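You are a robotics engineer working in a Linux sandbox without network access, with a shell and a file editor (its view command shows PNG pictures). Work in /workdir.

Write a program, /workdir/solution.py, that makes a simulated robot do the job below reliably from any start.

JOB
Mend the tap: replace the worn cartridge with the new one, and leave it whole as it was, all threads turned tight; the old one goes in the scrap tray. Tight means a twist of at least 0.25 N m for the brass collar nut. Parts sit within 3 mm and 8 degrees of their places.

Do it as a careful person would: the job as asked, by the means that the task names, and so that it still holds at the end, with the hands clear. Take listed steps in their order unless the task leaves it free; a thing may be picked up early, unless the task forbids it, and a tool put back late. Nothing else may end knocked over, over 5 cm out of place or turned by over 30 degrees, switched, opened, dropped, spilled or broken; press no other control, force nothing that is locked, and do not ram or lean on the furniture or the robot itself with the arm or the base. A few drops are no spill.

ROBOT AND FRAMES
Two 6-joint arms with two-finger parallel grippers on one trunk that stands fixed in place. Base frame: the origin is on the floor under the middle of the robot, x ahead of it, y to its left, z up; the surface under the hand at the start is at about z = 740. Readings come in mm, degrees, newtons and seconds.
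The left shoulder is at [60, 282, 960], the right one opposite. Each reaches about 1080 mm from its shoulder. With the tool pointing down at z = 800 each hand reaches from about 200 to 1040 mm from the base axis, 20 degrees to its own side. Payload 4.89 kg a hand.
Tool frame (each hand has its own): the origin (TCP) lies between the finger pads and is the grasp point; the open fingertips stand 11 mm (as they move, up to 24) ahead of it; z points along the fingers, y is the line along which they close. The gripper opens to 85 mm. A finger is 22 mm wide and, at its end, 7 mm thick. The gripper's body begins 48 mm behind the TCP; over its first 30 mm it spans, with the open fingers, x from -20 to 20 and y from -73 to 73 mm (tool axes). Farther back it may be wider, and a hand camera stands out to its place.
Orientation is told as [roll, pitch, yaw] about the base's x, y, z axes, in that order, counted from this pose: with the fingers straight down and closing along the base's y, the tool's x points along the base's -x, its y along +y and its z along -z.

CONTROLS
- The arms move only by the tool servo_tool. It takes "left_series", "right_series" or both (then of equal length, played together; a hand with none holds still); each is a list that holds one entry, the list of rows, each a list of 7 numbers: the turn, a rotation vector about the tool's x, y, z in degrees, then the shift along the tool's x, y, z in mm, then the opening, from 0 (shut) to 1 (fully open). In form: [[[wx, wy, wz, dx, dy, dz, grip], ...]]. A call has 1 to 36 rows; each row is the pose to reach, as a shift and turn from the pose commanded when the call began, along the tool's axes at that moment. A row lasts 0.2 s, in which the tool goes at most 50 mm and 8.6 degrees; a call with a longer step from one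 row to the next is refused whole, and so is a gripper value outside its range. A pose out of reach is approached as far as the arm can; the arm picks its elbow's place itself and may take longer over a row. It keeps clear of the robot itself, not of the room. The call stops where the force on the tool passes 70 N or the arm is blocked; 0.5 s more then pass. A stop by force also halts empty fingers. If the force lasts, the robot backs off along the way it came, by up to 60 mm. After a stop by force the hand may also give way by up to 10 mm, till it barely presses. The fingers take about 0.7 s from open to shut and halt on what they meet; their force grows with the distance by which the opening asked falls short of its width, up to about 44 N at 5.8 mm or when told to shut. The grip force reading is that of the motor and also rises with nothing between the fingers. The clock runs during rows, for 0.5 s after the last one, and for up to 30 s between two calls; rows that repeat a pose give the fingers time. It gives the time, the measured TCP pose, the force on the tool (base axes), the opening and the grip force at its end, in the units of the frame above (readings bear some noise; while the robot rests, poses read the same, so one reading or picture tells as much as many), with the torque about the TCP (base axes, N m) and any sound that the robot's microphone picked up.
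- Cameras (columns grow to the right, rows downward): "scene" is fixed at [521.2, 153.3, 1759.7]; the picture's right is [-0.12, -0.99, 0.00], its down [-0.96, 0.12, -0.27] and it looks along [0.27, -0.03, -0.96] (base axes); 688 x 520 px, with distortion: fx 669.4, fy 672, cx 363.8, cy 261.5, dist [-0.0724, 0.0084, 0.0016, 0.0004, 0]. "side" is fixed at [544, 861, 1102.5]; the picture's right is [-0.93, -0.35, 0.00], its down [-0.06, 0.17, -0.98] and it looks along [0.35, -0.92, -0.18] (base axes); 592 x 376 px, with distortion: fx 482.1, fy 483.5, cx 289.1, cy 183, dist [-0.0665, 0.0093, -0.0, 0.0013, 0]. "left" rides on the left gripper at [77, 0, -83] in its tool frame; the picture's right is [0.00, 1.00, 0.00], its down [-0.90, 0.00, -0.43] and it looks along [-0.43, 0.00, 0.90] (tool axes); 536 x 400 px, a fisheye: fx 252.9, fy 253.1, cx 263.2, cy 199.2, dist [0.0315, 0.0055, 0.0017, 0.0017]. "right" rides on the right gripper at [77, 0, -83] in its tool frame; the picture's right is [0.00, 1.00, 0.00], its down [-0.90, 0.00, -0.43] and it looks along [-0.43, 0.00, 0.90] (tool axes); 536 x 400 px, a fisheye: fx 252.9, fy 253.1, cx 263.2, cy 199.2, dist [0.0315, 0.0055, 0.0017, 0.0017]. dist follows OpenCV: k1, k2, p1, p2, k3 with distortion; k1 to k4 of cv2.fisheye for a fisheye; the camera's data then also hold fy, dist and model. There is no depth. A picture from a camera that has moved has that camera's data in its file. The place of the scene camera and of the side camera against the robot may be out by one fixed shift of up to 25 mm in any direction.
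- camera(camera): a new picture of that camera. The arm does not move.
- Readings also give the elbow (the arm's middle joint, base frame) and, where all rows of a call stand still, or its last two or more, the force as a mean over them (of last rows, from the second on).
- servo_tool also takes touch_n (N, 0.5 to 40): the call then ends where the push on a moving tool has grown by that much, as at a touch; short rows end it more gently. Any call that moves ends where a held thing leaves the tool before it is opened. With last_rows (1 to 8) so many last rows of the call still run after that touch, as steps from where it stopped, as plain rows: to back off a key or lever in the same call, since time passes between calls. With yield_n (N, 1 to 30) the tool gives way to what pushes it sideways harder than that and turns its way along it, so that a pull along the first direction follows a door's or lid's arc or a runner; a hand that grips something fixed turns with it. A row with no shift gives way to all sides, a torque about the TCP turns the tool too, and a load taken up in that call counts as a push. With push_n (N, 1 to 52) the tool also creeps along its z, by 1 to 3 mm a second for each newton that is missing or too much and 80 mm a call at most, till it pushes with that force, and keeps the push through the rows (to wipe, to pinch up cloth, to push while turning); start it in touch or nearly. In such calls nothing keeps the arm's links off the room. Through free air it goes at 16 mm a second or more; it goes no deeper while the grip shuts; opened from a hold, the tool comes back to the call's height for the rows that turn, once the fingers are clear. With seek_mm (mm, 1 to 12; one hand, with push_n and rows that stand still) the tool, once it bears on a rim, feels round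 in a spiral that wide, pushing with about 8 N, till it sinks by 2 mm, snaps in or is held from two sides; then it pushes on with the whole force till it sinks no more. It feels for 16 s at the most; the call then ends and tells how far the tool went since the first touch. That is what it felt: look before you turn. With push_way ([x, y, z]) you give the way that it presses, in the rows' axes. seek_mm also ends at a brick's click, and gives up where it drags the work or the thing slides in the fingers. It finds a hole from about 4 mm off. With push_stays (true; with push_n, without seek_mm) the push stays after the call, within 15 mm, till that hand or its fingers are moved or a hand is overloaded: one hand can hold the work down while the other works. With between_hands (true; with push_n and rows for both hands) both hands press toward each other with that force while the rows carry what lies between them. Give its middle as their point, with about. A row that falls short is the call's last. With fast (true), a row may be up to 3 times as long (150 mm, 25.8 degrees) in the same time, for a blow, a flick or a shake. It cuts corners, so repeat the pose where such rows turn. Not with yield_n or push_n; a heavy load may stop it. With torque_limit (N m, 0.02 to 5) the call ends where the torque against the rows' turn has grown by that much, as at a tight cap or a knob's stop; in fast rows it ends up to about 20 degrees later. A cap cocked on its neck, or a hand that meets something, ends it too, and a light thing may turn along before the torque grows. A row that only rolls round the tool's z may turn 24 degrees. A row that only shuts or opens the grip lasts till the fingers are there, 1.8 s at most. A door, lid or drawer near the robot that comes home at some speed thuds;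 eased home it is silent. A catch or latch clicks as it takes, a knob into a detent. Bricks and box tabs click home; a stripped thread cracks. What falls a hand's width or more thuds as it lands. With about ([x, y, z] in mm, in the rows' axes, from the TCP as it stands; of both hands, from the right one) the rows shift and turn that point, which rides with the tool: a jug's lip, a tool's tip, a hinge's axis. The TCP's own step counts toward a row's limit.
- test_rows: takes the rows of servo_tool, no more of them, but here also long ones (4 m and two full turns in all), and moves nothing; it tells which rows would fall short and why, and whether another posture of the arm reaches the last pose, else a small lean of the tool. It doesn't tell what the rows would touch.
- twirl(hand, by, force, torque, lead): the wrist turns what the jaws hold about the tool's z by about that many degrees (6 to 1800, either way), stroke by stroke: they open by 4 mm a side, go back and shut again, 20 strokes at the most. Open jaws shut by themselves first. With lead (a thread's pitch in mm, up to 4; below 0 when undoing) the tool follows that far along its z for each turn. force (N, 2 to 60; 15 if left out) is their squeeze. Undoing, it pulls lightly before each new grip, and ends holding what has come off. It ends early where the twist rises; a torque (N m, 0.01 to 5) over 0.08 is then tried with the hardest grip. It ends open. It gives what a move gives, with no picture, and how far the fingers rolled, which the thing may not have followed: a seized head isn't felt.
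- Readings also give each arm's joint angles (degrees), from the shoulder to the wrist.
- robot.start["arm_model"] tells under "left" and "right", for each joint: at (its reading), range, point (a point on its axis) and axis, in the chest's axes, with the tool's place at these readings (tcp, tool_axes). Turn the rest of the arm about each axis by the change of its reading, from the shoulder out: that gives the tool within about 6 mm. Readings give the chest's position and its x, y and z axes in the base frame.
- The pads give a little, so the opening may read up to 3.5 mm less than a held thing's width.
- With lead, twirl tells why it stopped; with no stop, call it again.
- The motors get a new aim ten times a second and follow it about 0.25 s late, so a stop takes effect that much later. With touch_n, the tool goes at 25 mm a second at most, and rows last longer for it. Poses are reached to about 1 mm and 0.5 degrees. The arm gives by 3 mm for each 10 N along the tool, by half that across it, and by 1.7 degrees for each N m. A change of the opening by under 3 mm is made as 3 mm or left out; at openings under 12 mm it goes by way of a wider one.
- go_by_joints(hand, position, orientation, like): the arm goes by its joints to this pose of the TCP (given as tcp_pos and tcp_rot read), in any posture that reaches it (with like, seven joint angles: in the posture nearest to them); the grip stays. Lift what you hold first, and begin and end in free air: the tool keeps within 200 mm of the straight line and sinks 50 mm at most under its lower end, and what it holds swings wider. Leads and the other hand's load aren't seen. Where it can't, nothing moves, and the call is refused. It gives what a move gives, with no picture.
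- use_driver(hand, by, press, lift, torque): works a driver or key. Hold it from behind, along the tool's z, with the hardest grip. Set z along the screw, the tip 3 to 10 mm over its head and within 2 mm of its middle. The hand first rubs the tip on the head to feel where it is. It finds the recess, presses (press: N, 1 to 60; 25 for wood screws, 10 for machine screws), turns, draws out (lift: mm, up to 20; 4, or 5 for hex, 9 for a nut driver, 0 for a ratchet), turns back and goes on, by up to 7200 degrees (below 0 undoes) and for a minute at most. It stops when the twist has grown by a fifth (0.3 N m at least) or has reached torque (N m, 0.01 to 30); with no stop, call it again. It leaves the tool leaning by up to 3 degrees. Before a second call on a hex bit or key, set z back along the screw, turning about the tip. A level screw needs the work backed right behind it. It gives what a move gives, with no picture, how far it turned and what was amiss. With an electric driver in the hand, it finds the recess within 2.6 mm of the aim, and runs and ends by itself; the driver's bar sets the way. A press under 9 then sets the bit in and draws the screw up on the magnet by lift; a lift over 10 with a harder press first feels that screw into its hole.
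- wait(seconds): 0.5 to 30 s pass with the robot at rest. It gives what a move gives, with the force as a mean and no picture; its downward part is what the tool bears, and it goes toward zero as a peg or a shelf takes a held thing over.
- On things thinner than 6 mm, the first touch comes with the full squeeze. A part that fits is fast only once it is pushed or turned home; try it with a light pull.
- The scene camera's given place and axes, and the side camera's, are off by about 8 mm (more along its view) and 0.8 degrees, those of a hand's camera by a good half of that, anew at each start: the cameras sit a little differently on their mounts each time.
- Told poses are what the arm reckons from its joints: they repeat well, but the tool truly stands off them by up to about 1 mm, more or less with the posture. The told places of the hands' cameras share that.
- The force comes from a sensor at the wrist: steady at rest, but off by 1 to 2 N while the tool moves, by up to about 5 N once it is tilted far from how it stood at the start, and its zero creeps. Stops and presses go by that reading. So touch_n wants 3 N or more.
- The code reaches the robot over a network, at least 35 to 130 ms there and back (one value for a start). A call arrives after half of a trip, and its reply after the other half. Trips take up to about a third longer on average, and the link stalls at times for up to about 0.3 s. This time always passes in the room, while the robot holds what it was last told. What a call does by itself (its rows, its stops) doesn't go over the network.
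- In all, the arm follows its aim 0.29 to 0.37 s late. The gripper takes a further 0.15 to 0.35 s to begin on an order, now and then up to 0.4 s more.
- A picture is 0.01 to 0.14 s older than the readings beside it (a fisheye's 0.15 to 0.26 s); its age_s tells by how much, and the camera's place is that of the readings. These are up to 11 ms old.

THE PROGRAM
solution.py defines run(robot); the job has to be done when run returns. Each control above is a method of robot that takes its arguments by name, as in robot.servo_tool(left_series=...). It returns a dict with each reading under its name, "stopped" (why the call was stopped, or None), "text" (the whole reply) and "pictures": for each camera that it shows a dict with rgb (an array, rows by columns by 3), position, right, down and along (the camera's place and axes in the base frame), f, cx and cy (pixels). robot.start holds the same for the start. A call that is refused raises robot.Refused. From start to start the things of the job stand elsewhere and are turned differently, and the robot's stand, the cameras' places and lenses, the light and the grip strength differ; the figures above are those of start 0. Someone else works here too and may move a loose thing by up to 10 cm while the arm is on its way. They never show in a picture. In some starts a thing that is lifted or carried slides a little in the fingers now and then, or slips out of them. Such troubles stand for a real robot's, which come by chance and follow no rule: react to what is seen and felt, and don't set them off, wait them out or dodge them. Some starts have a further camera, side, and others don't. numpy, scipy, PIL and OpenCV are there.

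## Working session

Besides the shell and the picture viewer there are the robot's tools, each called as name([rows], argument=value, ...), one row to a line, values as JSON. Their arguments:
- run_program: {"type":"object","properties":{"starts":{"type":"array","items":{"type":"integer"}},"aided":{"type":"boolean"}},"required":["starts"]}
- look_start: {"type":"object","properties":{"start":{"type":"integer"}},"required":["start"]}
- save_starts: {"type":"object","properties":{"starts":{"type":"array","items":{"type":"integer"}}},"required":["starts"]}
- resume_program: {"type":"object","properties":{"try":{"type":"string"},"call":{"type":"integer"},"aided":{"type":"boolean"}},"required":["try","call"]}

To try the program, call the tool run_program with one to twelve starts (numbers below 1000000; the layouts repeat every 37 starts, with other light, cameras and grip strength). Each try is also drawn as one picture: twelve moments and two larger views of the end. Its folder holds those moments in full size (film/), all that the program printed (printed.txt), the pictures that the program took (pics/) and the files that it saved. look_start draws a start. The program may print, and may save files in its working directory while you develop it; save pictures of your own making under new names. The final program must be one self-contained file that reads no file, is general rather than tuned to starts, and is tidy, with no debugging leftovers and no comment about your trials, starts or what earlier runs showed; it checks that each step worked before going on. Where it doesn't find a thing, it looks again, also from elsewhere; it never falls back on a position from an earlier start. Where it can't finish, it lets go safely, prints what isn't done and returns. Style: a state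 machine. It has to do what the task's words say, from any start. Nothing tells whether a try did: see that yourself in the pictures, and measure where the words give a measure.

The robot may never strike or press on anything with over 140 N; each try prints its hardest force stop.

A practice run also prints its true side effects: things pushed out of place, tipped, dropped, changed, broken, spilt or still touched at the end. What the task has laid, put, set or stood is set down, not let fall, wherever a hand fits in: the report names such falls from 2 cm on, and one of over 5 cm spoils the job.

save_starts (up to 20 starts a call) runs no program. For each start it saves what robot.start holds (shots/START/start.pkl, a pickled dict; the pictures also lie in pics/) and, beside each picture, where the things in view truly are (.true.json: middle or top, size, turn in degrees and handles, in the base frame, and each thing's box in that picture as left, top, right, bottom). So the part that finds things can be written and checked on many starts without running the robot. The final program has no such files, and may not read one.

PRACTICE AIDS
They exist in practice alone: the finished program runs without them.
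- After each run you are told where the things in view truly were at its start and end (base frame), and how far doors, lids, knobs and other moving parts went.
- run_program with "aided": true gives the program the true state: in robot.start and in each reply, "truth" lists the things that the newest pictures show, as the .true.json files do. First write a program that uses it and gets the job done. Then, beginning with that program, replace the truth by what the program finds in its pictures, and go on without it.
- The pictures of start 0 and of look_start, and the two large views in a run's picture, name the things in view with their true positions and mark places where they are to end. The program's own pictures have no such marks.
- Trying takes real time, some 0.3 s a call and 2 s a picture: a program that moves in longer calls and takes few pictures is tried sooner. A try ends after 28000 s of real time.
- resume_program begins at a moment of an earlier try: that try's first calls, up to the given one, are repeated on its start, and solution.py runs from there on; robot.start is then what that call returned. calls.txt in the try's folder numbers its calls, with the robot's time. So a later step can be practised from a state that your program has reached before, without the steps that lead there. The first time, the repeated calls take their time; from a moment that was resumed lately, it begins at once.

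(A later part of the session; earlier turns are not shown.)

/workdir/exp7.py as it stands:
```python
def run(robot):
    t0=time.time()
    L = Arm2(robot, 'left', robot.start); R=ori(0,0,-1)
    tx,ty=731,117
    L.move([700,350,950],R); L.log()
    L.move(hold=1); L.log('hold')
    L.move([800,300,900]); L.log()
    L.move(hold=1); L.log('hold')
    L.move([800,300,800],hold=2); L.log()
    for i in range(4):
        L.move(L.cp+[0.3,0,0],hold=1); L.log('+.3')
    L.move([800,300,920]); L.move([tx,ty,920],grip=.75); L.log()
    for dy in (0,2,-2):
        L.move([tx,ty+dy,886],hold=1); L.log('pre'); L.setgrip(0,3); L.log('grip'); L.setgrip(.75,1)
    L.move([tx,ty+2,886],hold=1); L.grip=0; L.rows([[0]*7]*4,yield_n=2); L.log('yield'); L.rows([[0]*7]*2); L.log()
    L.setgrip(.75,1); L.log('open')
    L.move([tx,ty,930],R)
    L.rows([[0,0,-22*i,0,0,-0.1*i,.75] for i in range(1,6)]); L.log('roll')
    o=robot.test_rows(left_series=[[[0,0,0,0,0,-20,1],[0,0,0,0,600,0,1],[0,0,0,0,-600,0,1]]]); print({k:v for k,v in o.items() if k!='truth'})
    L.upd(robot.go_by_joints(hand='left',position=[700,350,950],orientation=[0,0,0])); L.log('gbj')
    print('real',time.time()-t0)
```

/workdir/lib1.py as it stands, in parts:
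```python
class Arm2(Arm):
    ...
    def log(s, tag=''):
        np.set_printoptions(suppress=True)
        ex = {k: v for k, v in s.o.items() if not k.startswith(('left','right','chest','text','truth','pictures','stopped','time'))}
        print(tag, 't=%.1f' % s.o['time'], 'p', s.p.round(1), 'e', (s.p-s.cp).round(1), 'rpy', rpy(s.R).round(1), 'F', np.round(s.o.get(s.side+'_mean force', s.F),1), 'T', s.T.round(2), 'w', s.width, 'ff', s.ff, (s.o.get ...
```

run_program(starts=[3], aided=true)

```text
start 3: the program ran to its end; ended at 526 s after 275 calls; force stops 0; side effects: none; picture: runs/010_start3/film.png
truly, at the start (base frame, mm): new cartridge middle [531.0, 27.0, 775.0], turned -154.0 degrees; chrome dome cover middle [731.0, 117.0, 844.0], turned -91.0 degrees; chrome tap lever middle [699.0, 117.0, 875.0], turned -91.0 degrees; scrap tray inside top [755.0, -215.0, 744.0], turned -98.0 degrees; scrap tray middle [755.0, -215.0, 751.0], turned -98.0 degrees
truly, at the end (base frame, mm): new cartridge middle [850.0, 119.0, 756.0], turned 5.0 degrees; red stop ring middle [848.0, 179.0, 744.0], turned 158.0 degrees; brass collar nut middle [633.0, 319.0, 765.0], turned 118.0 degrees; chrome dome cover middle [861.0, 327.0, 767.0], turned -169.0 degrees; chrome tap lever middle [697.0, 118.0, 852.0], turned -92.0 degrees; worn cartridge middle [618.0, 499.0, 775.0], turned -91.0 degrees; scrap tray inside top [755.0, -215.0, 744.0], turned -98.0 degrees; tap leaflet middle [961.0, 100.0, 873.0], turned -91.0 degrees; scrap tray middle [755.0, -215.0, 751.0], turned -98.0 degrees
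w 10 (left hand): the force on the tool changed by as much as was asked; the commanded pose now l 
  pre t=489.0 p [733.3 116.4 908. ] e [ 0.7 -0.1  0. ] rpy [ 0.1  0.1 -0.9] F [ 0.2 -0.2 -1.2] T [ 0.01 -0.01  0.  ] w 45.1 ff 41.9  
probe lever 2 0 0 t=491.6 p [733.4 116.4 889.5] e [0. 0. 0.] rpy [ 0.1  0.1 -0.9] F [ 1.2 -0.4  0.8] T [0.03 0.06 0.02] w 45.1 ff 42.2 stopped in row 10 (left hand): the force on the tool changed by as much as was asked; the commanded pose now l 
  pre t=493.8 p [731.7 116.7 907.7] e [ 0.1  0.2 -0.3] rpy [-0.4  0.1 -1.4] F [ 0.4  0.2 -1. ] T [-0.03  0.01  0.  ] w 45.1 ff 42.6  
probe lever 1 0 0 t=496.5 p [731.1 116.9 889.6] e [0. 0. 0.] rpy [-0.4  0.1 -1.4] F [ 0.  -0.1  0.9] T [ 0.01 -0.01  0.02] w 45.1 ff 41.5 stopped in row 11 (left hand): the force on the tool changed by as much as was asked; the commanded pose now l 
  pre t=498.8 p [731.1 116.9 907.9] e [ 0.5  0.4 -0.1] rpy [ 0.2  0.  11. ] F [ 0.3 -0.2 -1.1] T [0.02 0.02 0.01] w 45.1 ff 42.1  
probe lever 0 0 12 t=501.7 p [730.8 116.8 881.4] e [ 0.2  0.3 -0.6] rpy [ 0.2  0.  11. ] F [ 0.5 -0.1 -1.3] T [0.01 0.03 0.02] w 45.1 ff 43.2  
  pre t=504.1 p [730.8 116.1 907.8] e [ 0.2 -0.4 -0.2] rpy [ 0.1 -0.1  5.2] F [ 0.2  0.1 -1.7] T [-0.02  0.01  0.01] w 45.1 ff 42.5  
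probe lever 0 0 6 t=506.7 p [731.  116.2 889.4] e [0. 0. 0.] rpy [0.1 0.  5.2] F [ 0.4 -0.4  1.5] T [0.04 0.1  0.01] w 45.1 ff 42.4 stopped in row 11 (left hand): the force on the tool changed by as much as was asked; the commanded pose now l 
  pre t=508.9 p [730.2 116.5 908.2] e [-0.4  0.   0.2] rpy [ 0.1 -0.1 -0.9] F [ 0.5  0.1 -1.5] T [-0.03  0.03  0.  ] w 45.1 ff 42.4  
probe lever 0 0 0 t=511.7 p [730.7 116.4 881.3] e [ 0.1 -0.1 -0.7] rpy [ 0.1 -0.1 -0.9] F [ 0.6 -0.1 -1. ] T [0.   0.06 0.01] w 45.1 ff 42.2  
push 10 t=513.2 p [730.3 116.3 865.5] e [0. 0. 0.] rpy [ 0.2 -0.1 -0.9] F [ 0.7 -0.2 -1. ] T [-0.01  0.05  0.02] w 45.1 ff 42.3  
push 20 t=514.7 p [730.7 116.4 864.7] e [0. 0. 0.] rpy [ 0.2 -0.3 -1. ] F [-0.9  0.6 14.2] T [ 0.08  0.11 -0.1 ] w 44.8 ff 42.0  
push 35 t=516.1 p [731.6 116.4 858. ] e [0. 0. 0.] rpy [ 0.1 -0.5 -1.2] F [-1.3  0.6 23.6] T [ 0.11  0.03 -0.16] w 44.0 ff 38.6  
top lever t=524.6 p [729.8 116.6 885.3] e [ -0.8   0.1 -13.7] rpy [ 0.1  0.4 -0.7] F [ 0.4 -0.2  2.5] T [-0.01  0.03  0.01] w 19.9 ff 0.1  
     T {'name': 'chrome tap lever', 'centre': [697.0, 118.0, 852.0], 'size': [44.0, 107.0, 29.0], 'yaw': -92.0, 'tilt': 0, 'foot_top_z': [838.0, 867.0]}
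real 605.3924353122711
```

```bash
cd /workdir; R=$(ls -d runs/*|tail -1); grep -v '^  pre' $R/printed.txt | sed -e 's/stopped in row \([0-9]*\) (left hand): the force on the tool changed by as much as was asked.*pose n[a-z ]*/TOUCH/' -e 's/ e \[[^]]*\]//' -e 's/ ff [0-9.]*//' -e "s/'size': \[[^]]*\], //" -e 's/  */ /g' | cut -c1-230
```

```text
park t=2.7 p [ 379.2 -480. 1079.6] rpy [ 0.2 -0.2 0. ] F [-0.2 -0.1 0.4] T [ 0. -0.02 0.01] w 85.1 
top lever t=12.4 p [731.3 116.4 907.9] rpy [ 0. 0.1 -1. ] F [0.3 0. 0.8] T [-0.01 0.04 0. ] w 19.9 TOUCH
grip lever t=18.4 p [731. 116.4 886.5] rpy [ 0. -0.1 -1. ] F [0.2 0.1 0.4] T [-0.05 0.08 -0.01] w 44.0 
pulled t=20.7 p [730.7 116.9 902.5] rpy [ 0. -0.2 -1. ] F [ 0.2 0. -1. ] T [-0.01 0.01 0. ] w 44.0 {'heard': 'pop'}
down t=27.6 p [620.1 290.2 765.5] rpy [ 0. -0.1 -1. ] F [ 0.4 -0.6 -0.1] T [ 0.06 -0.01 0. ] w 44.0 TOUCH
cross t=39.7 p [730.6 116.5 851.8] rpy [ 0.2 -0.1 88.8] F [-0.1 -0.2 0.4] T [-0.02 0.02 0. ] w 54.0 
top dome t=51.8 p [730.4 116.5 882.6] rpy [-0.1 -0.1 -1.2] F [-0.1 0.3 1. ] T [-0.06 0.01 0.01] w 30.0 TOUCH
grip dome t=57.6 p [730.5 116.5 852.2] rpy [-0.2 -0.1 -0.7] F [-0.2 -0. 0.7] T [ 0.01 -0.03 -0.01] w 54.0 
pulled t=59.9 p [730.7 116.3 867.4] rpy [-0.2 -0.1 -0.7] F [-0.1 0.2 -0.2] T [-0.04 -0.01 0. ] w 54.0 {'heard': 'pop'}
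down t=68.9 p [719.3 290.2 760.5] rpy [ 0.1 0.2 -0.7] F [-0.3 0.2 1.3] T [-0.04 -0.03 0. ] w 54.0 TOUCH
top ring t=81.2 p [730.4 116.8 877. ] rpy [ 0.1 -0.1 -1.2] F [-0.3 0.2 0.3] T [-0.03 -0.04 0.01] w 28.0 TOUCH
grip ring t=86.5 p [730.1 116.3 868.5] rpy [ 0.1 -0.1 -0.7] F [0. 0. 0.5] T [ 0. -0.01 0.01] w 33.6 
pulled t=88.7 p [730.3 116.5 884.5] rpy [ 0.1 -0.1 -0.7] F [-0.5 0.2 0. ] T [-0.04 -0.07 -0.01] w 33.6 
down t=96.2 p [719.5 399.5 763.8] rpy [-0.3 -0.1 -0.8] F [-0.3 -0.1 0.9] T [ 0.01 -0.05 0. ] w 33.6 TOUCH
top nut t=108.8 p [729.9 116. 868.4] rpy [ 0.3 0.2 -1.3] F [-0.1 0.2 0.8] T [-0.04 -0.02 0.01] w 34.4 TOUCH
grip nut t=114.2 p [730.7 116.6 852.3] rpy [-0.3 -0.1 -0.8] F [-0.3 -0.3 1.6] T [0.04 0.06 0.01] w 48.4 
break t=115.3 p [730.7 116.6 852.3] rpy [-0.3 -0.1 0. ] F [0. 0.3 3.8] T [-0.04 0.21 -0.1 ] w 48.4 
break t=116.4 p [730.7 116.6 852.3] rpy [-0.3 -0.1 0.9] F [0. 0.3 3.9] T [ 0.34 0.07 -0.01] w 48.4 
break t=117.4 p [730.7 116.6 852.3] rpy [-0.2 -0.1 1.9] F [-1.1 1. 4.4] T [-0.43 0.05 -0.03] w 48.4 
break t=118.5 p [730.7 116.6 852.3] rpy [-0.2 -0.1 4. ] F [-0.6 -0.1 3.7] T [-0.2 0.06 -0.07] w 48.4 
break t=119.6 p [730.7 116.6 852.3] rpy [-0.2 -0.2 9.2] F [0.6 1. 3.3] T [-0.08 0.1 0.05] w 48.4 
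break t=120.6 p [730.7 116.6 852.3] rpy [-0.2 -0.2 19.1] F [-1.3 0.1 4.9] T [-0.19 -0.03 -0.02] w 48.4 
twirl t=191.1 p [730.4 116.4 855.7] rpy [ 0. -0.4 139. ] F [-0.2 -0.4 -0.1] T [0.05 0.01 0. ] w 71.7 {'fingers rolled': -840.0, 'strokes': 6}
twirl t=240.6 p [731.5 115.7 862.2] rpy [ 0.2 0.4 138.7] F [ 0.1 -0.4 -0.7] T [0.06 0.01 0. ] w 48.4 it has come off its thread and is still held {'fingers rolled': -540.0, 'strokes': 4}
down t=252.1 p [620. 399.3 769.2] rpy [-0.1 0.1 -0.8] F [ 0.2 -0.3 -0.2] T [0.03 0.03 0.01] w 48.4 TOUCH
top worn t=265.3 p [729.9 116.7 899.8] rpy [ 0.3 0.1 -1.2] F [ 0.3 -0.2 0.8] T [0.02 0.06 0.02] w 0.0 TOUCH
grip worn t=270.2 p [730.2 116.7 882.3] rpy [-0.3 -0.4 -0.7] F [ 0.2 -0.8 0.3] T [0.15 0.04 0.03] w 8.7 
pulled t=273.3 p [730.2 116.7 897.5] rpy [ 0. -0.3 -0.7] F [ -0.5 2.1 -14.7] T [ 0.11 0.04 -0.01] w 8.7 
down t=281.1 p [618.8 499.1 816.2] rpy [-0.2 -0.4 -0.7] F [0.5 0.3 0.6] T [-0.03 0.02 0.01] w 8.7 TOUCH
{'name': 'new cartridge', 'centre': [531.0, 27.0, 775.0], 'yaw': -154.0, 'tilt': 0, 'foot_top_z': [740.0, 810.0]}
fetch t=296.1 p [529.9 25.4 816. ] rpy [ -0.2 0. -64.1] F [ 0.2 -0. 0.2] T [0.01 0.04 0.01] w 8.7 
over t=299.6 p [730.2 116.2 930. ] rpy [-0.2 0.3 -1.4] F [ 0.1 0.1 -0.1] T [-0.04 0.02 0. ] w 8.7 
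 T {'name': 'new cartridge', 'centre': [729.0, 117.0, 888.0], 'yaw': -91.0, 'tilt': 0, 'foot_top_z': [853.0, 924.0]}
probe cart 3 0 0 t=303.1 p [731.6 115.8 911.1] rpy [-0.1 0.7 -0.9] F [-1.7 0.1 -0.8] T [0.03 0.2 0. ] w 8.7 TOUCH
probe cart 2 0 0 t=307.3 p [733.6 117.3 913.8] rpy [ 0.2 -0.6 -1.4] F [-0.4 0. 1.2] T [-0.01 -0.1 0.01] w 8.7 TOUCH
probe cart 1 0 0 t=312.3 p [731.3 116.1 905.2] rpy [-0.2 0.4 -0.8] F [0.3 0. 1. ] T [0.02 0.08 0.04] w 8.7 TOUCH
probe cart 0 0 15 t=317.3 p [730.7 116.1 905.3] rpy [ 0.3 -0.2 13.8] F [-0.3 -0.1 1. ] T [-0.14 0.1 0.03] w 8.7 TOUCH
probe cart 0 0 8 t=322.4 p [730.9 116.7 905.5] rpy [-0.2 0. 7.3] F [ 0.2 -0.6 0.7] T [0.02 0.07 0.02] w 8.7 TOUCH
probe cart 0 0 4 t=327.4 p [730.9 116.6 905.1] rpy [-0.2 -0.1 2.8] F [0. 0. 0.4] T [-0.03 0.04 0. ] w 8.7 TOUCH
probe cart 0 0 0 t=332.4 p [730.5 116.7 904.9] rpy [ 0.3 -0.1 -0.9] F [ 0.3 -0.7 -0.2] T [0.03 0. 0.01] w 8.7 TOUCH
push 10 t=333.8 p [730.6 116.7 904.9] rpy [ 0.3 -0.1 -0.9] F [-1.2 0.5 8.4] T [0.04 0.13 0.02] w 8.7 
push 20 t=335.3 p [730.8 116.2 900.2] rpy [ 0.3 -0.2 -0.9] F [-2.4 0.6 13.6] T [0.09 0.2 0. ] w 8.7 
push 35 t=336.8 p [730.6 115.9 888. ] rpy [ 0.2 -0.3 -1. ] F [-3.5 0.2 19.3] T [0.07 0.14 0.01] w 8.7 
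 T {'name': 'new cartridge', 'centre': [730.0, 116.0, 847.0], 'yaw': -91.0, 'tilt': 0, 'foot_top_z': [811.0, 882.0]}
open t=338.7 p [730.6 115.8 887.6] rpy [ 0.3 -0.2 -0.9] F [ 0.1 -0. 0.4] T [0.01 0.03 0.01] w 33.6 
top new t=344.5 p [730.9 117.1 894.7] rpy [-0.3 0. -1. ] F [ 0.7 -0.6 0.3] T [-0.02 -0.12 0.01] w 8.7 TOUCH
 T {'name': 'new cartridge', 'centre': [729.0, 117.0, 862.0], 'yaw': -91.0, 'tilt': 0, 'foot_top_z': [827.0, 897.0]}
fetch t=352.4 p [618.8 400.3 765.2] rpy [ 0.4 0.3 -0.7] F [ 0.1 -0.4 0.1] T [0.03 0.02 0. ] w 47.9 
over t=356.1 p [729.9 113.6 914.1] rpy [ 0.6 0.2 -1. ] F [ 1. -1.6 -0.8] T [0.17 0.12 0. ] w 47.9 
probe nut 3 0 0 t=358.8 p [733.7 115.9 901.4] rpy [ 0.1 0.1 -0.9] F [ 0.5 -1.7 1.2] T [-0.04 0. 0.02] w 47.9 TOUCH
probe nut 2 0 0 t=362.2 p [732.9 116.6 901.7] rpy [-0.1 0. -1. ] F [ 0.6 -0.8 0.2] T [0. 0.04 0.02] w 47.9 TOUCH
probe nut 1 0 0 t=365.6 p [731.4 116.3 901.6] rpy [-0.1 -0.2 -1. ] F [ 0.6 -1.8 1.9] T [-0.05 0.07 0. ] w 47.9 TOUCH
probe nut 0 0 0 t=369.0 p [731. 116.5 901.9] rpy [ 0.3 0.2 -1. ] F [ 0.6 -0.8 1.1] T [-0.02 0.06 -0.01] w 47.9 TOUCH
 T {'name': 'brass collar nut', 'centre': [732.0, 117.0, 885.0], 'yaw': 89.0, 'tilt': 0, 'foot_top_z': [877.0, 894.0]}
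twirl t=391.4 p [730.5 114.8 906.7] rpy [ 0.4 0.4 18.9] F [-0. 0.2 3. ] T [0.02 0.06 0. ] w 0.0 the grip shut on nothing {'fingers rolled': 160.0, 'strokes': 2}
 T {'name': 'brass collar nut', 'centre': [725.0, 125.0, 860.0], 'yaw': -70.0, 'tilt': 45, 'foot_top_z': [837.0, 883.0]}
top nut t=399.6 p [731.6 105. 888.5] rpy [-1.7 -1. -1.4] F [ 1.8 -3. 4. ] T [-0.05 0.01 -0.02] w 36.4 TOUCH
fetch t=408.1 p [719.7 401.8 763.3] rpy [ 0. 0. -1.] F [ 0.3 -0.8 1.4] T [0.03 0.04 0.01] w 33.6 
over t=411.9 p [730.6 116.9 912.3] rpy [ 0.1 0.1 -0.9] F [-0.1 -0.2 -0.5] T [ 0.03 -0.02 0.01] w 33.6 
probe ring 3 0 0 t=414.9 p [734.3 117.8 894.2] rpy [ 0. 0.1 -1. ] F [0.7 0. 0.9] T [0. 0.07 0. ] w 33.6 TOUCH
probe ring 2 0 0 t=419.1 p [731.9 116.2 893.8] rpy [ 0. 0.1 -1. ] F [0.8 0.2 1.2] T [-0.03 0.07 0.01] w 33.6 TOUCH
probe ring 1 0 0 t=423.4 p [731.4 117.2 894. ] rpy [-0.1 -0.1 -0.9] F [0.9 0. 0.5] T [0.03 0.11 0.01] w 33.6 TOUCH
probe ring 0 0 0 t=427.6 p [730.7 115.9 893.7] rpy [ 0.4 -0.1 -0.9] F [ 0.7 -0.2 0.5] T [0.03 0.1 0.01] w 33.6 TOUCH
top ring t=433.2 p [734.5 107.9 892.4] rpy [-2.2 -1.4 -1.4] F [ 1.5 -1.6 2. ] T [ 0.01 -0.03 0.02] w 28.3 TOUCH
 T {'name': 'red stop ring', 'centre': [848.0, 155.0, 744.0], 'yaw': 159.0, 'tilt': 0, 'foot_top_z': [740.0, 748.0]}
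fetch t=440.6 p [719. 291.2 763.5] rpy [ 0.1 0.2 -1.1] F [0.5 0. 0.2] T [-0.02 0.03 0.01] w 54.0 
over t=444.6 p [730.6 118.4 913.2] rpy [ 0.1 0.2 -1.1] F [ 0.4 -0.2 0. ] T [0.02 0.05 0. ] w 54.0 
probe dome 3 0 0 t=448.5 p [734.5 117.4 894.7] rpy [ 0.1 0.1 -1.1] F [ 1. -0.6 1.2] T [-0.05 0.07 0. ] w 54.0 TOUCH
probe dome 2 0 0 t=452.6 p [731.7 116. 894.2] rpy [-0.2 -0.1 -1.1] F [ 0.2 -0.5 -0.4] T [ 0.05 0.02 -0.01] w 54.0 TOUCH
probe dome 1 0 0 t=456.9 p [732.4 116.5 894.2] rpy [ 0. 0. -0.6] F [ 0.7 -0.2 0.2] T [0.02 0.1 0.01] w 54.0 TOUCH
probe dome 0 0 0 t=461.0 p [730.1 116.2 894.2] rpy [ 0.3 0.1 -1.1] F [ 0.6 -0.7 0.4] T [0.03 0.03 0.01] w 54.0 TOUCH
push 10 t=462.5 p [731.6 116.1 892.9] rpy [-0.3 -0.7 -1.1] F [ 2.4 -1.6 7.3] T [-0.2 -0.18 0.04] w 54.0 
push 20 t=464.0 p [732.3 116.9 891.7] rpy [-0.3 -1.1 -1. ] F [ 3.1 -0. 16.5] T [-0.21 -0.22 0.06] w 54.0 
push 35 t=465.4 p [732.1 118.4 888.7] rpy [-0.3 -1.1 -1. ] F [ 0.4 4.3 29.3] T [-0.27 -0.09 0.06] w 54.3 
top dome t=472.1 p [727.6 115.6 877.9] rpy [ 0.5 1. -1.1] F [ 0. -0.3 1.2] T [0.01 0.06 0.03] w 45.1 TOUCH
 T {'name': 'chrome dome cover', 'centre': [861.0, 327.0, 767.0], 'yaw': -169.0, 'tilt': 90, 'foot_top_z': [735.0, 800.0]}
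fetch t=479.7 p [620.5 289.7 767.8] rpy [ 0.4 0.1 -0.8] F [-1.1 -0.9 11.6] T [0.15 0.07 0.06] w 45.1 
over t=483.1 p [731.2 115.8 914.2] rpy [ 0.1 0.1 -0.9] F [ 0.1 0.2 -0.9] T [-0.05 -0.02 0.01] w 45.1 
probe lever 3 0 0 t=486.8 p [734.2 116. 889.5] rpy [ 0.2 0.1 -0.9] F [0. 0. 0.7] T [0.05 0.05 0.02] w 45.1 TOUCH
probe lever 2 0 0 t=491.6 p [733.4 116.4 889.5] rpy [ 0.1 0.1 -0.9] F [ 1.2 -0.4 0.8] T [0.03 0.06 0.02] w 45.1 TOUCH
probe lever 1 0 0 t=496.5 p [731.1 116.9 889.6] rpy [-0.4 0.1 -1.4] F [ 0. -0.1 0.9] T [ 0.01 -0.01 0.02] w 45.1 TOUCH
probe lever 0 0 12 t=501.7 p [730.8 116.8 881.4] rpy [ 0.2 0. 11. ] F [ 0.5 -0.1 -1.3] T [0.01 0.03 0.02] w 45.1 
probe lever 0 0 6 t=506.7 p [731. 116.2 889.4] rpy [0.1 0. 5.2] F [ 0.4 -0.4 1.5] T [0.04 0.1 0.01] w 45.1 TOUCH
probe lever 0 0 0 t=511.7 p [730.7 116.4 881.3] rpy [ 0.1 -0.1 -0.9] F [ 0.6 -0.1 -1. ] T [0. 0.06 0.01] w 45.1 
push 10 t=513.2 p [730.3 116.3 865.5] rpy [ 0.2 -0.1 -0.9] F [ 0.7 -0.2 -1. ] T [-0.01 0.05 0.02] w 45.1 
push 20 t=514.7 p [730.7 116.4 864.7] rpy [ 0.2 -0.3 -1. ] F [-0.9 0.6 14.2] T [ 0.08 0.11 -0.1 ] w 44.8 
push 35 t=516.1 p [731.6 116.4 858. ] rpy [ 0.1 -0.5 -1.2] F [-1.3 0.6 23.6] T [ 0.11 0.03 -0.16] w 44.0 
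top lever t=524.6 p [729.8 116.6 885.3] rpy [ 0.1 0.4 -0.7] F [ 0.4 -0.2 2.5] T [-0.01 0.03 0.01] w 19.9 
 T {'name': 'chrome tap lever', 'centre': [697.0, 118.0, 852.0], 'yaw': -92.0, 'tilt': 0, 'foot_top_z': [838.0, 867.0]}
real 605.3924353122711
```

```bash
cd /workdir; mkdir -p src; cat > tmp/col.py <<'EOF'
import pickle,cv2,numpy as np,glob
def feats(rgb):
    im=cv2.GaussianBlur(rgb.astype(np.float32),(0,0),0.7)
    r,g,b=cv2.split(im)
    m=(g>1.02*np.maximum(r,b))&(g>40)
    ref=np.median(im[m]/g[m][:,None],axis=0)
    lv=np.median(g[m])
    w=im/ref/lv
    c=0.05
    u=np.log((w[...,0]+c)/(w[...,1]+c)); v=np.log((w[...,2]+c)/(w[...,1]+c))
    return u,v,w[...,1],ref,lv
out=[]
for s in range(0,37,3):
    P=pickle.load(open(f'shots/{s}/start.pkl','rb'))['pictures']
    print(s,[ (k,feats(P[k]['rgb'])[3].round(2)[[0,2]].tolist(),int(feats(P[k]['rgb'])[4])) for k in ('scene','left','right')])
fs=['runs/010_start3/lay_%s.png'%n for n in ('lever','dome','ring','nut','worn','new')]
rows=[[],[],[]]
for f in fs:
    rgb=cv2.imread(f)[...,::-1]; u,v,l,_,_=feats(rgb)
    sl=np.s_[20:160,200:330]
    rows[0].append(rgb[sl][...,::-1])
    rows[1].append(cv2.applyColorMap(np.clip(128+u[sl]*128,0,255).astype(np.uint8),cv2.COLORMAP_TURBO))
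    rows[2].append(cv2.applyColorMap(np.clip(128+v[sl]*128,0,255).astype(np.uint8),cv2.COLORMAP_TURBO))
cv2.imwrite('tmp/a.png',cv2.resize(np.vstack([np.hstack(r) for r in rows]),None,fx=2.2,fy=2.2,interpolation=cv2.INTER_CUBIC))
EOF
python3 tmp/col.py | sed 's/\(\.[0-9][0-9]\)[0-9]*/\1/g'
```

```text
0 [('scene', [0.80, 0.77], 119), ('left', [0.79, 0.75], 104), ('right', [0.81, 0.76], 111)]
3 [('scene', [0.81, 0.72], 140), ('left', [0.85, 0.72], 122), ('right', [0.89, 0.70], 127)]
6 [('scene', [0.76, 0.83], 120), ('left', [0.75, 0.82], 145), ('right', [0.77, 0.85], 143)]
9 [('scene', [0.80, 0.87], 158), ('left', [0.81, 0.83], 142), ('right', [0.81, 0.86], 154)]
12 [('scene', [0.83, 0.81], 151), ('left', [0.87, 0.76], 159), ('right', [0.85, 0.81], 160)]
15 [('scene', [0.79, 0.81], 122), ('left', [0.73, 0.86], 138), ('right', [0.76, 0.83], 120)]
18 [('scene', [0.80, 0.81], 120), ('left', [0.77, 0.77], 120), ('right', [0.81, 0.79], 128)]
21 [('scene', [0.80, 0.81], 118), ('left', [0.81, 0.80], 111), ('right', [0.79, 0.82], 133)]
24 [('scene', [0.83, 0.75], 132), ('left', [0.87, 0.70], 127), ('right', [0.81, 0.75], 139)]
27 [('scene', [0.82, 0.77], 121), ('left', [0.81, 0.80], 158), ('right', [0.83, 0.79], 145)]
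30 [('scene', [0.87, 0.75], 159), ('left', [0.89, 0.76], 158), ('right', [0.89, 0.79], 167)]
33 [('scene', [0.87, 0.75], 136), ('left', [0.83, 0.75], 145), ('right', [0.81, 0.80], 165)]
36 [('scene', [0.85, 0.77], 154), ('left', [0.85, 0.76], 147), ('right', [0.82, 0.79], 149)]
```

View /workdir/tmp/a.png

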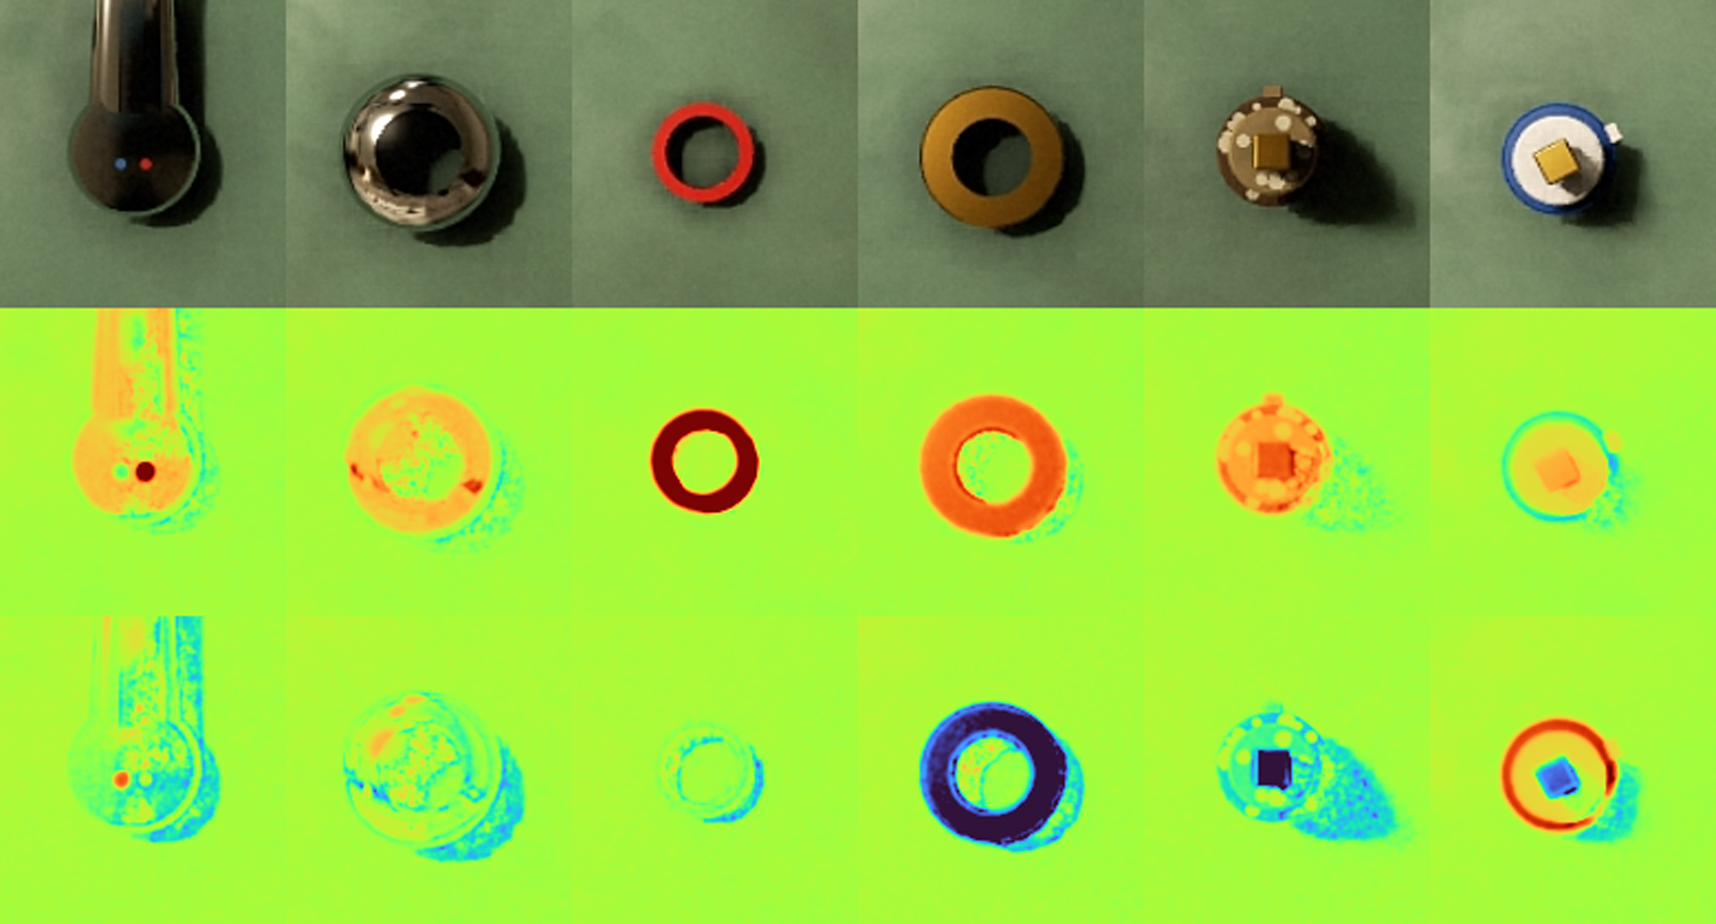

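```bash
cd /workdir; cat > tmp/geo.py <<'EOF'
import pickle,cv2,numpy as np
from scipy.spatial.transform import Rotation as Rot
from scipy.optimize import least_squares
exec(open('tmp/col.py').read().split('out=[]')[0])
def proj(P,trim,X):
    A=np.column_stack([P['right'],P['down'],P['along']]); c=P['position']+A@trim[:3]; A=A@Rot.from_rotvec(trim[3:],degrees=True).as_matrix()
    q=(X-c)@A; r=np.hypot(q[...,0],q[...,1])+1e-9; t=np.arctan2(r,q[...,2]); k=P['dist']
    d=t*(1+k[0]*t**2+k[1]*t**4+k[2]*t**6+k[3]*t**8)/r
    return np.stack([P['cx']+P['f']*d*q[...,0],P['cy']+P['fy']*d*q[...,1]],-1)
fs=['runs/003_start0/v%d.pkl'%i for i in (3,4,5,6,8)]+['runs/004_start0/a0.pkl','runs/004_start0/a1.pkl']
Ps=[pickle.load(open(f,'rb'))['pic'] for f in fs]
obs=[]
for P in Ps:
    c=proj(P,np.zeros(6),np.array([843,199,884.])).round().astype(int)
    im=cv2.GaussianBlur(P['rgb'].astype(np.float32),(0,0),1.0)
    o=[]
    for m in (im[...,0]-im[...,1],im[...,2]-im[...,0]):
        m=m-cv2.medianBlur(m,5)*0
        w=m[c[1]-16:c[1]+17,c[0]-22:c[0]+23] if c[1]>16 else None
        j,i=np.unravel_index(w.argmax(),w.shape); i+=c[0]-22; j+=c[1]-16
        w=m[j-6:j+7,i-6:i+7]; w=np.clip(w-(w.max()+np.median(w))/2,0,None); yy,xx=np.mgrid[-6:7,-6:7]
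        o.append([i+(w*xx).sum()/w.sum(),j+(w*yy).sum()/w.sum()])
    obs.append(o)
obs=np.array(obs)
def res(x):
    X=np.array([[x[6],x[7],884],[x[8],x[9],884]])
    return np.concatenate([(proj(P,x[:6],X)-o).ravel()/0.3 for P,o in zip(Ps,obs)]+[x[:3]/4,x[3:6]/0.4])
r=least_squares(res,[0]*6+[843,203,843,195],loss='soft_l1'); np.set_printoptions(suppress=True,precision=2); print(r.x); print(r.fun*0.3)
trim=r.x[:6]
def ortho(P,trim,c,yaw,z,x0,x1,y0,y1,s):
    a=np.radians(yaw); ex=np.array([np.cos(a),np.sin(a),0]); ey=np.array([-np.sin(a),np.cos(a),0])
    yy,xx=np.mgrid[y0:y1:1/s,x0:x1:1/s]
    X=np.array([*c,z])+xx[...,None]*ex+yy[...,None]*ey
    im=cv2.remap(P['rgb'][...,::-1].copy(),proj(P,trim,X).astype(np.float32),None,cv2.INTER_CUBIC)
    for x in range(x0,x1,10):
        for y in range(y0,y1,10): cv2.circle(im,(int((x-x0)*s),int((y-y0)*s)),2 if x%50==0 and y%50==0 else 1,(0,255,255) if x or y else (0,0,255),-1)
    cv2.putText(im,'z=%g x0=%d y0=%d'%(z,x0,y0),(4,16),0,0.5,(255,255,255),1)
    return im
if __name__=='__main__':
    c=(839.9,199.4)
    v6=Ps[3]; a8=pickle.load(open('runs/008_start0/a7.pkl','rb'))['pic']
    ims=[ortho(a8,trim,c,7,746,-130,70,-80,80,4),ortho(Ps[2],trim,c,7,746,-130,70,-80,80,4),ortho(a8,trim,c,7,805,-130,70,-80,80,4),ortho(Ps[2],trim,c,7,884,-130,70,-80,80,4)]
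    cv2.imwrite('tmp/a.png',np.vstack([np.hstack(ims[:2]),np.hstack(ims[2:])]))
    # side elevation
    P=pickle.load(open('runs/003_start0/v7.pkl','rb'))['pic']; a=np.radians(7)
    zz,xx=np.mgrid[900:730:-0.25,-130:70:0.25]
    X=np.stack([c[0]+xx*np.cos(a),c[1]+xx*np.sin(a),zz],-1)
    im=cv2.remap(P['rgb'][...,::-1].copy(),proj(P,trim,X).astype(np.float32),None,cv2.INTER_CUBIC)
    for x in range(0,800,40):
        for y in range(0,680,40): cv2.circle(im,(x,y),1,(0,255,255),-1)
    cv2.imwrite('tmp/b.png',im)
EOF
python3 tmp/geo.py
```

```text
[  0.76  -3.43  -4.58   0.26  -0.05  -0.48 843.52 208.02 844.5  200.03]
[ -0.06  -0.08   0.04   0.06  -0.01  -0.05  -0.    -0.05  -0.1    0.18
  -0.09   0.16   0.11  -0.25   0.     0.03  -3.23   1.49   7.24 -13.9
  -0.02  -0.03   0.09   0.1    0.14  -0.13  -0.1    0.03   0.06  -0.26
  -0.34   0.19  -0.04  -0.36]
```

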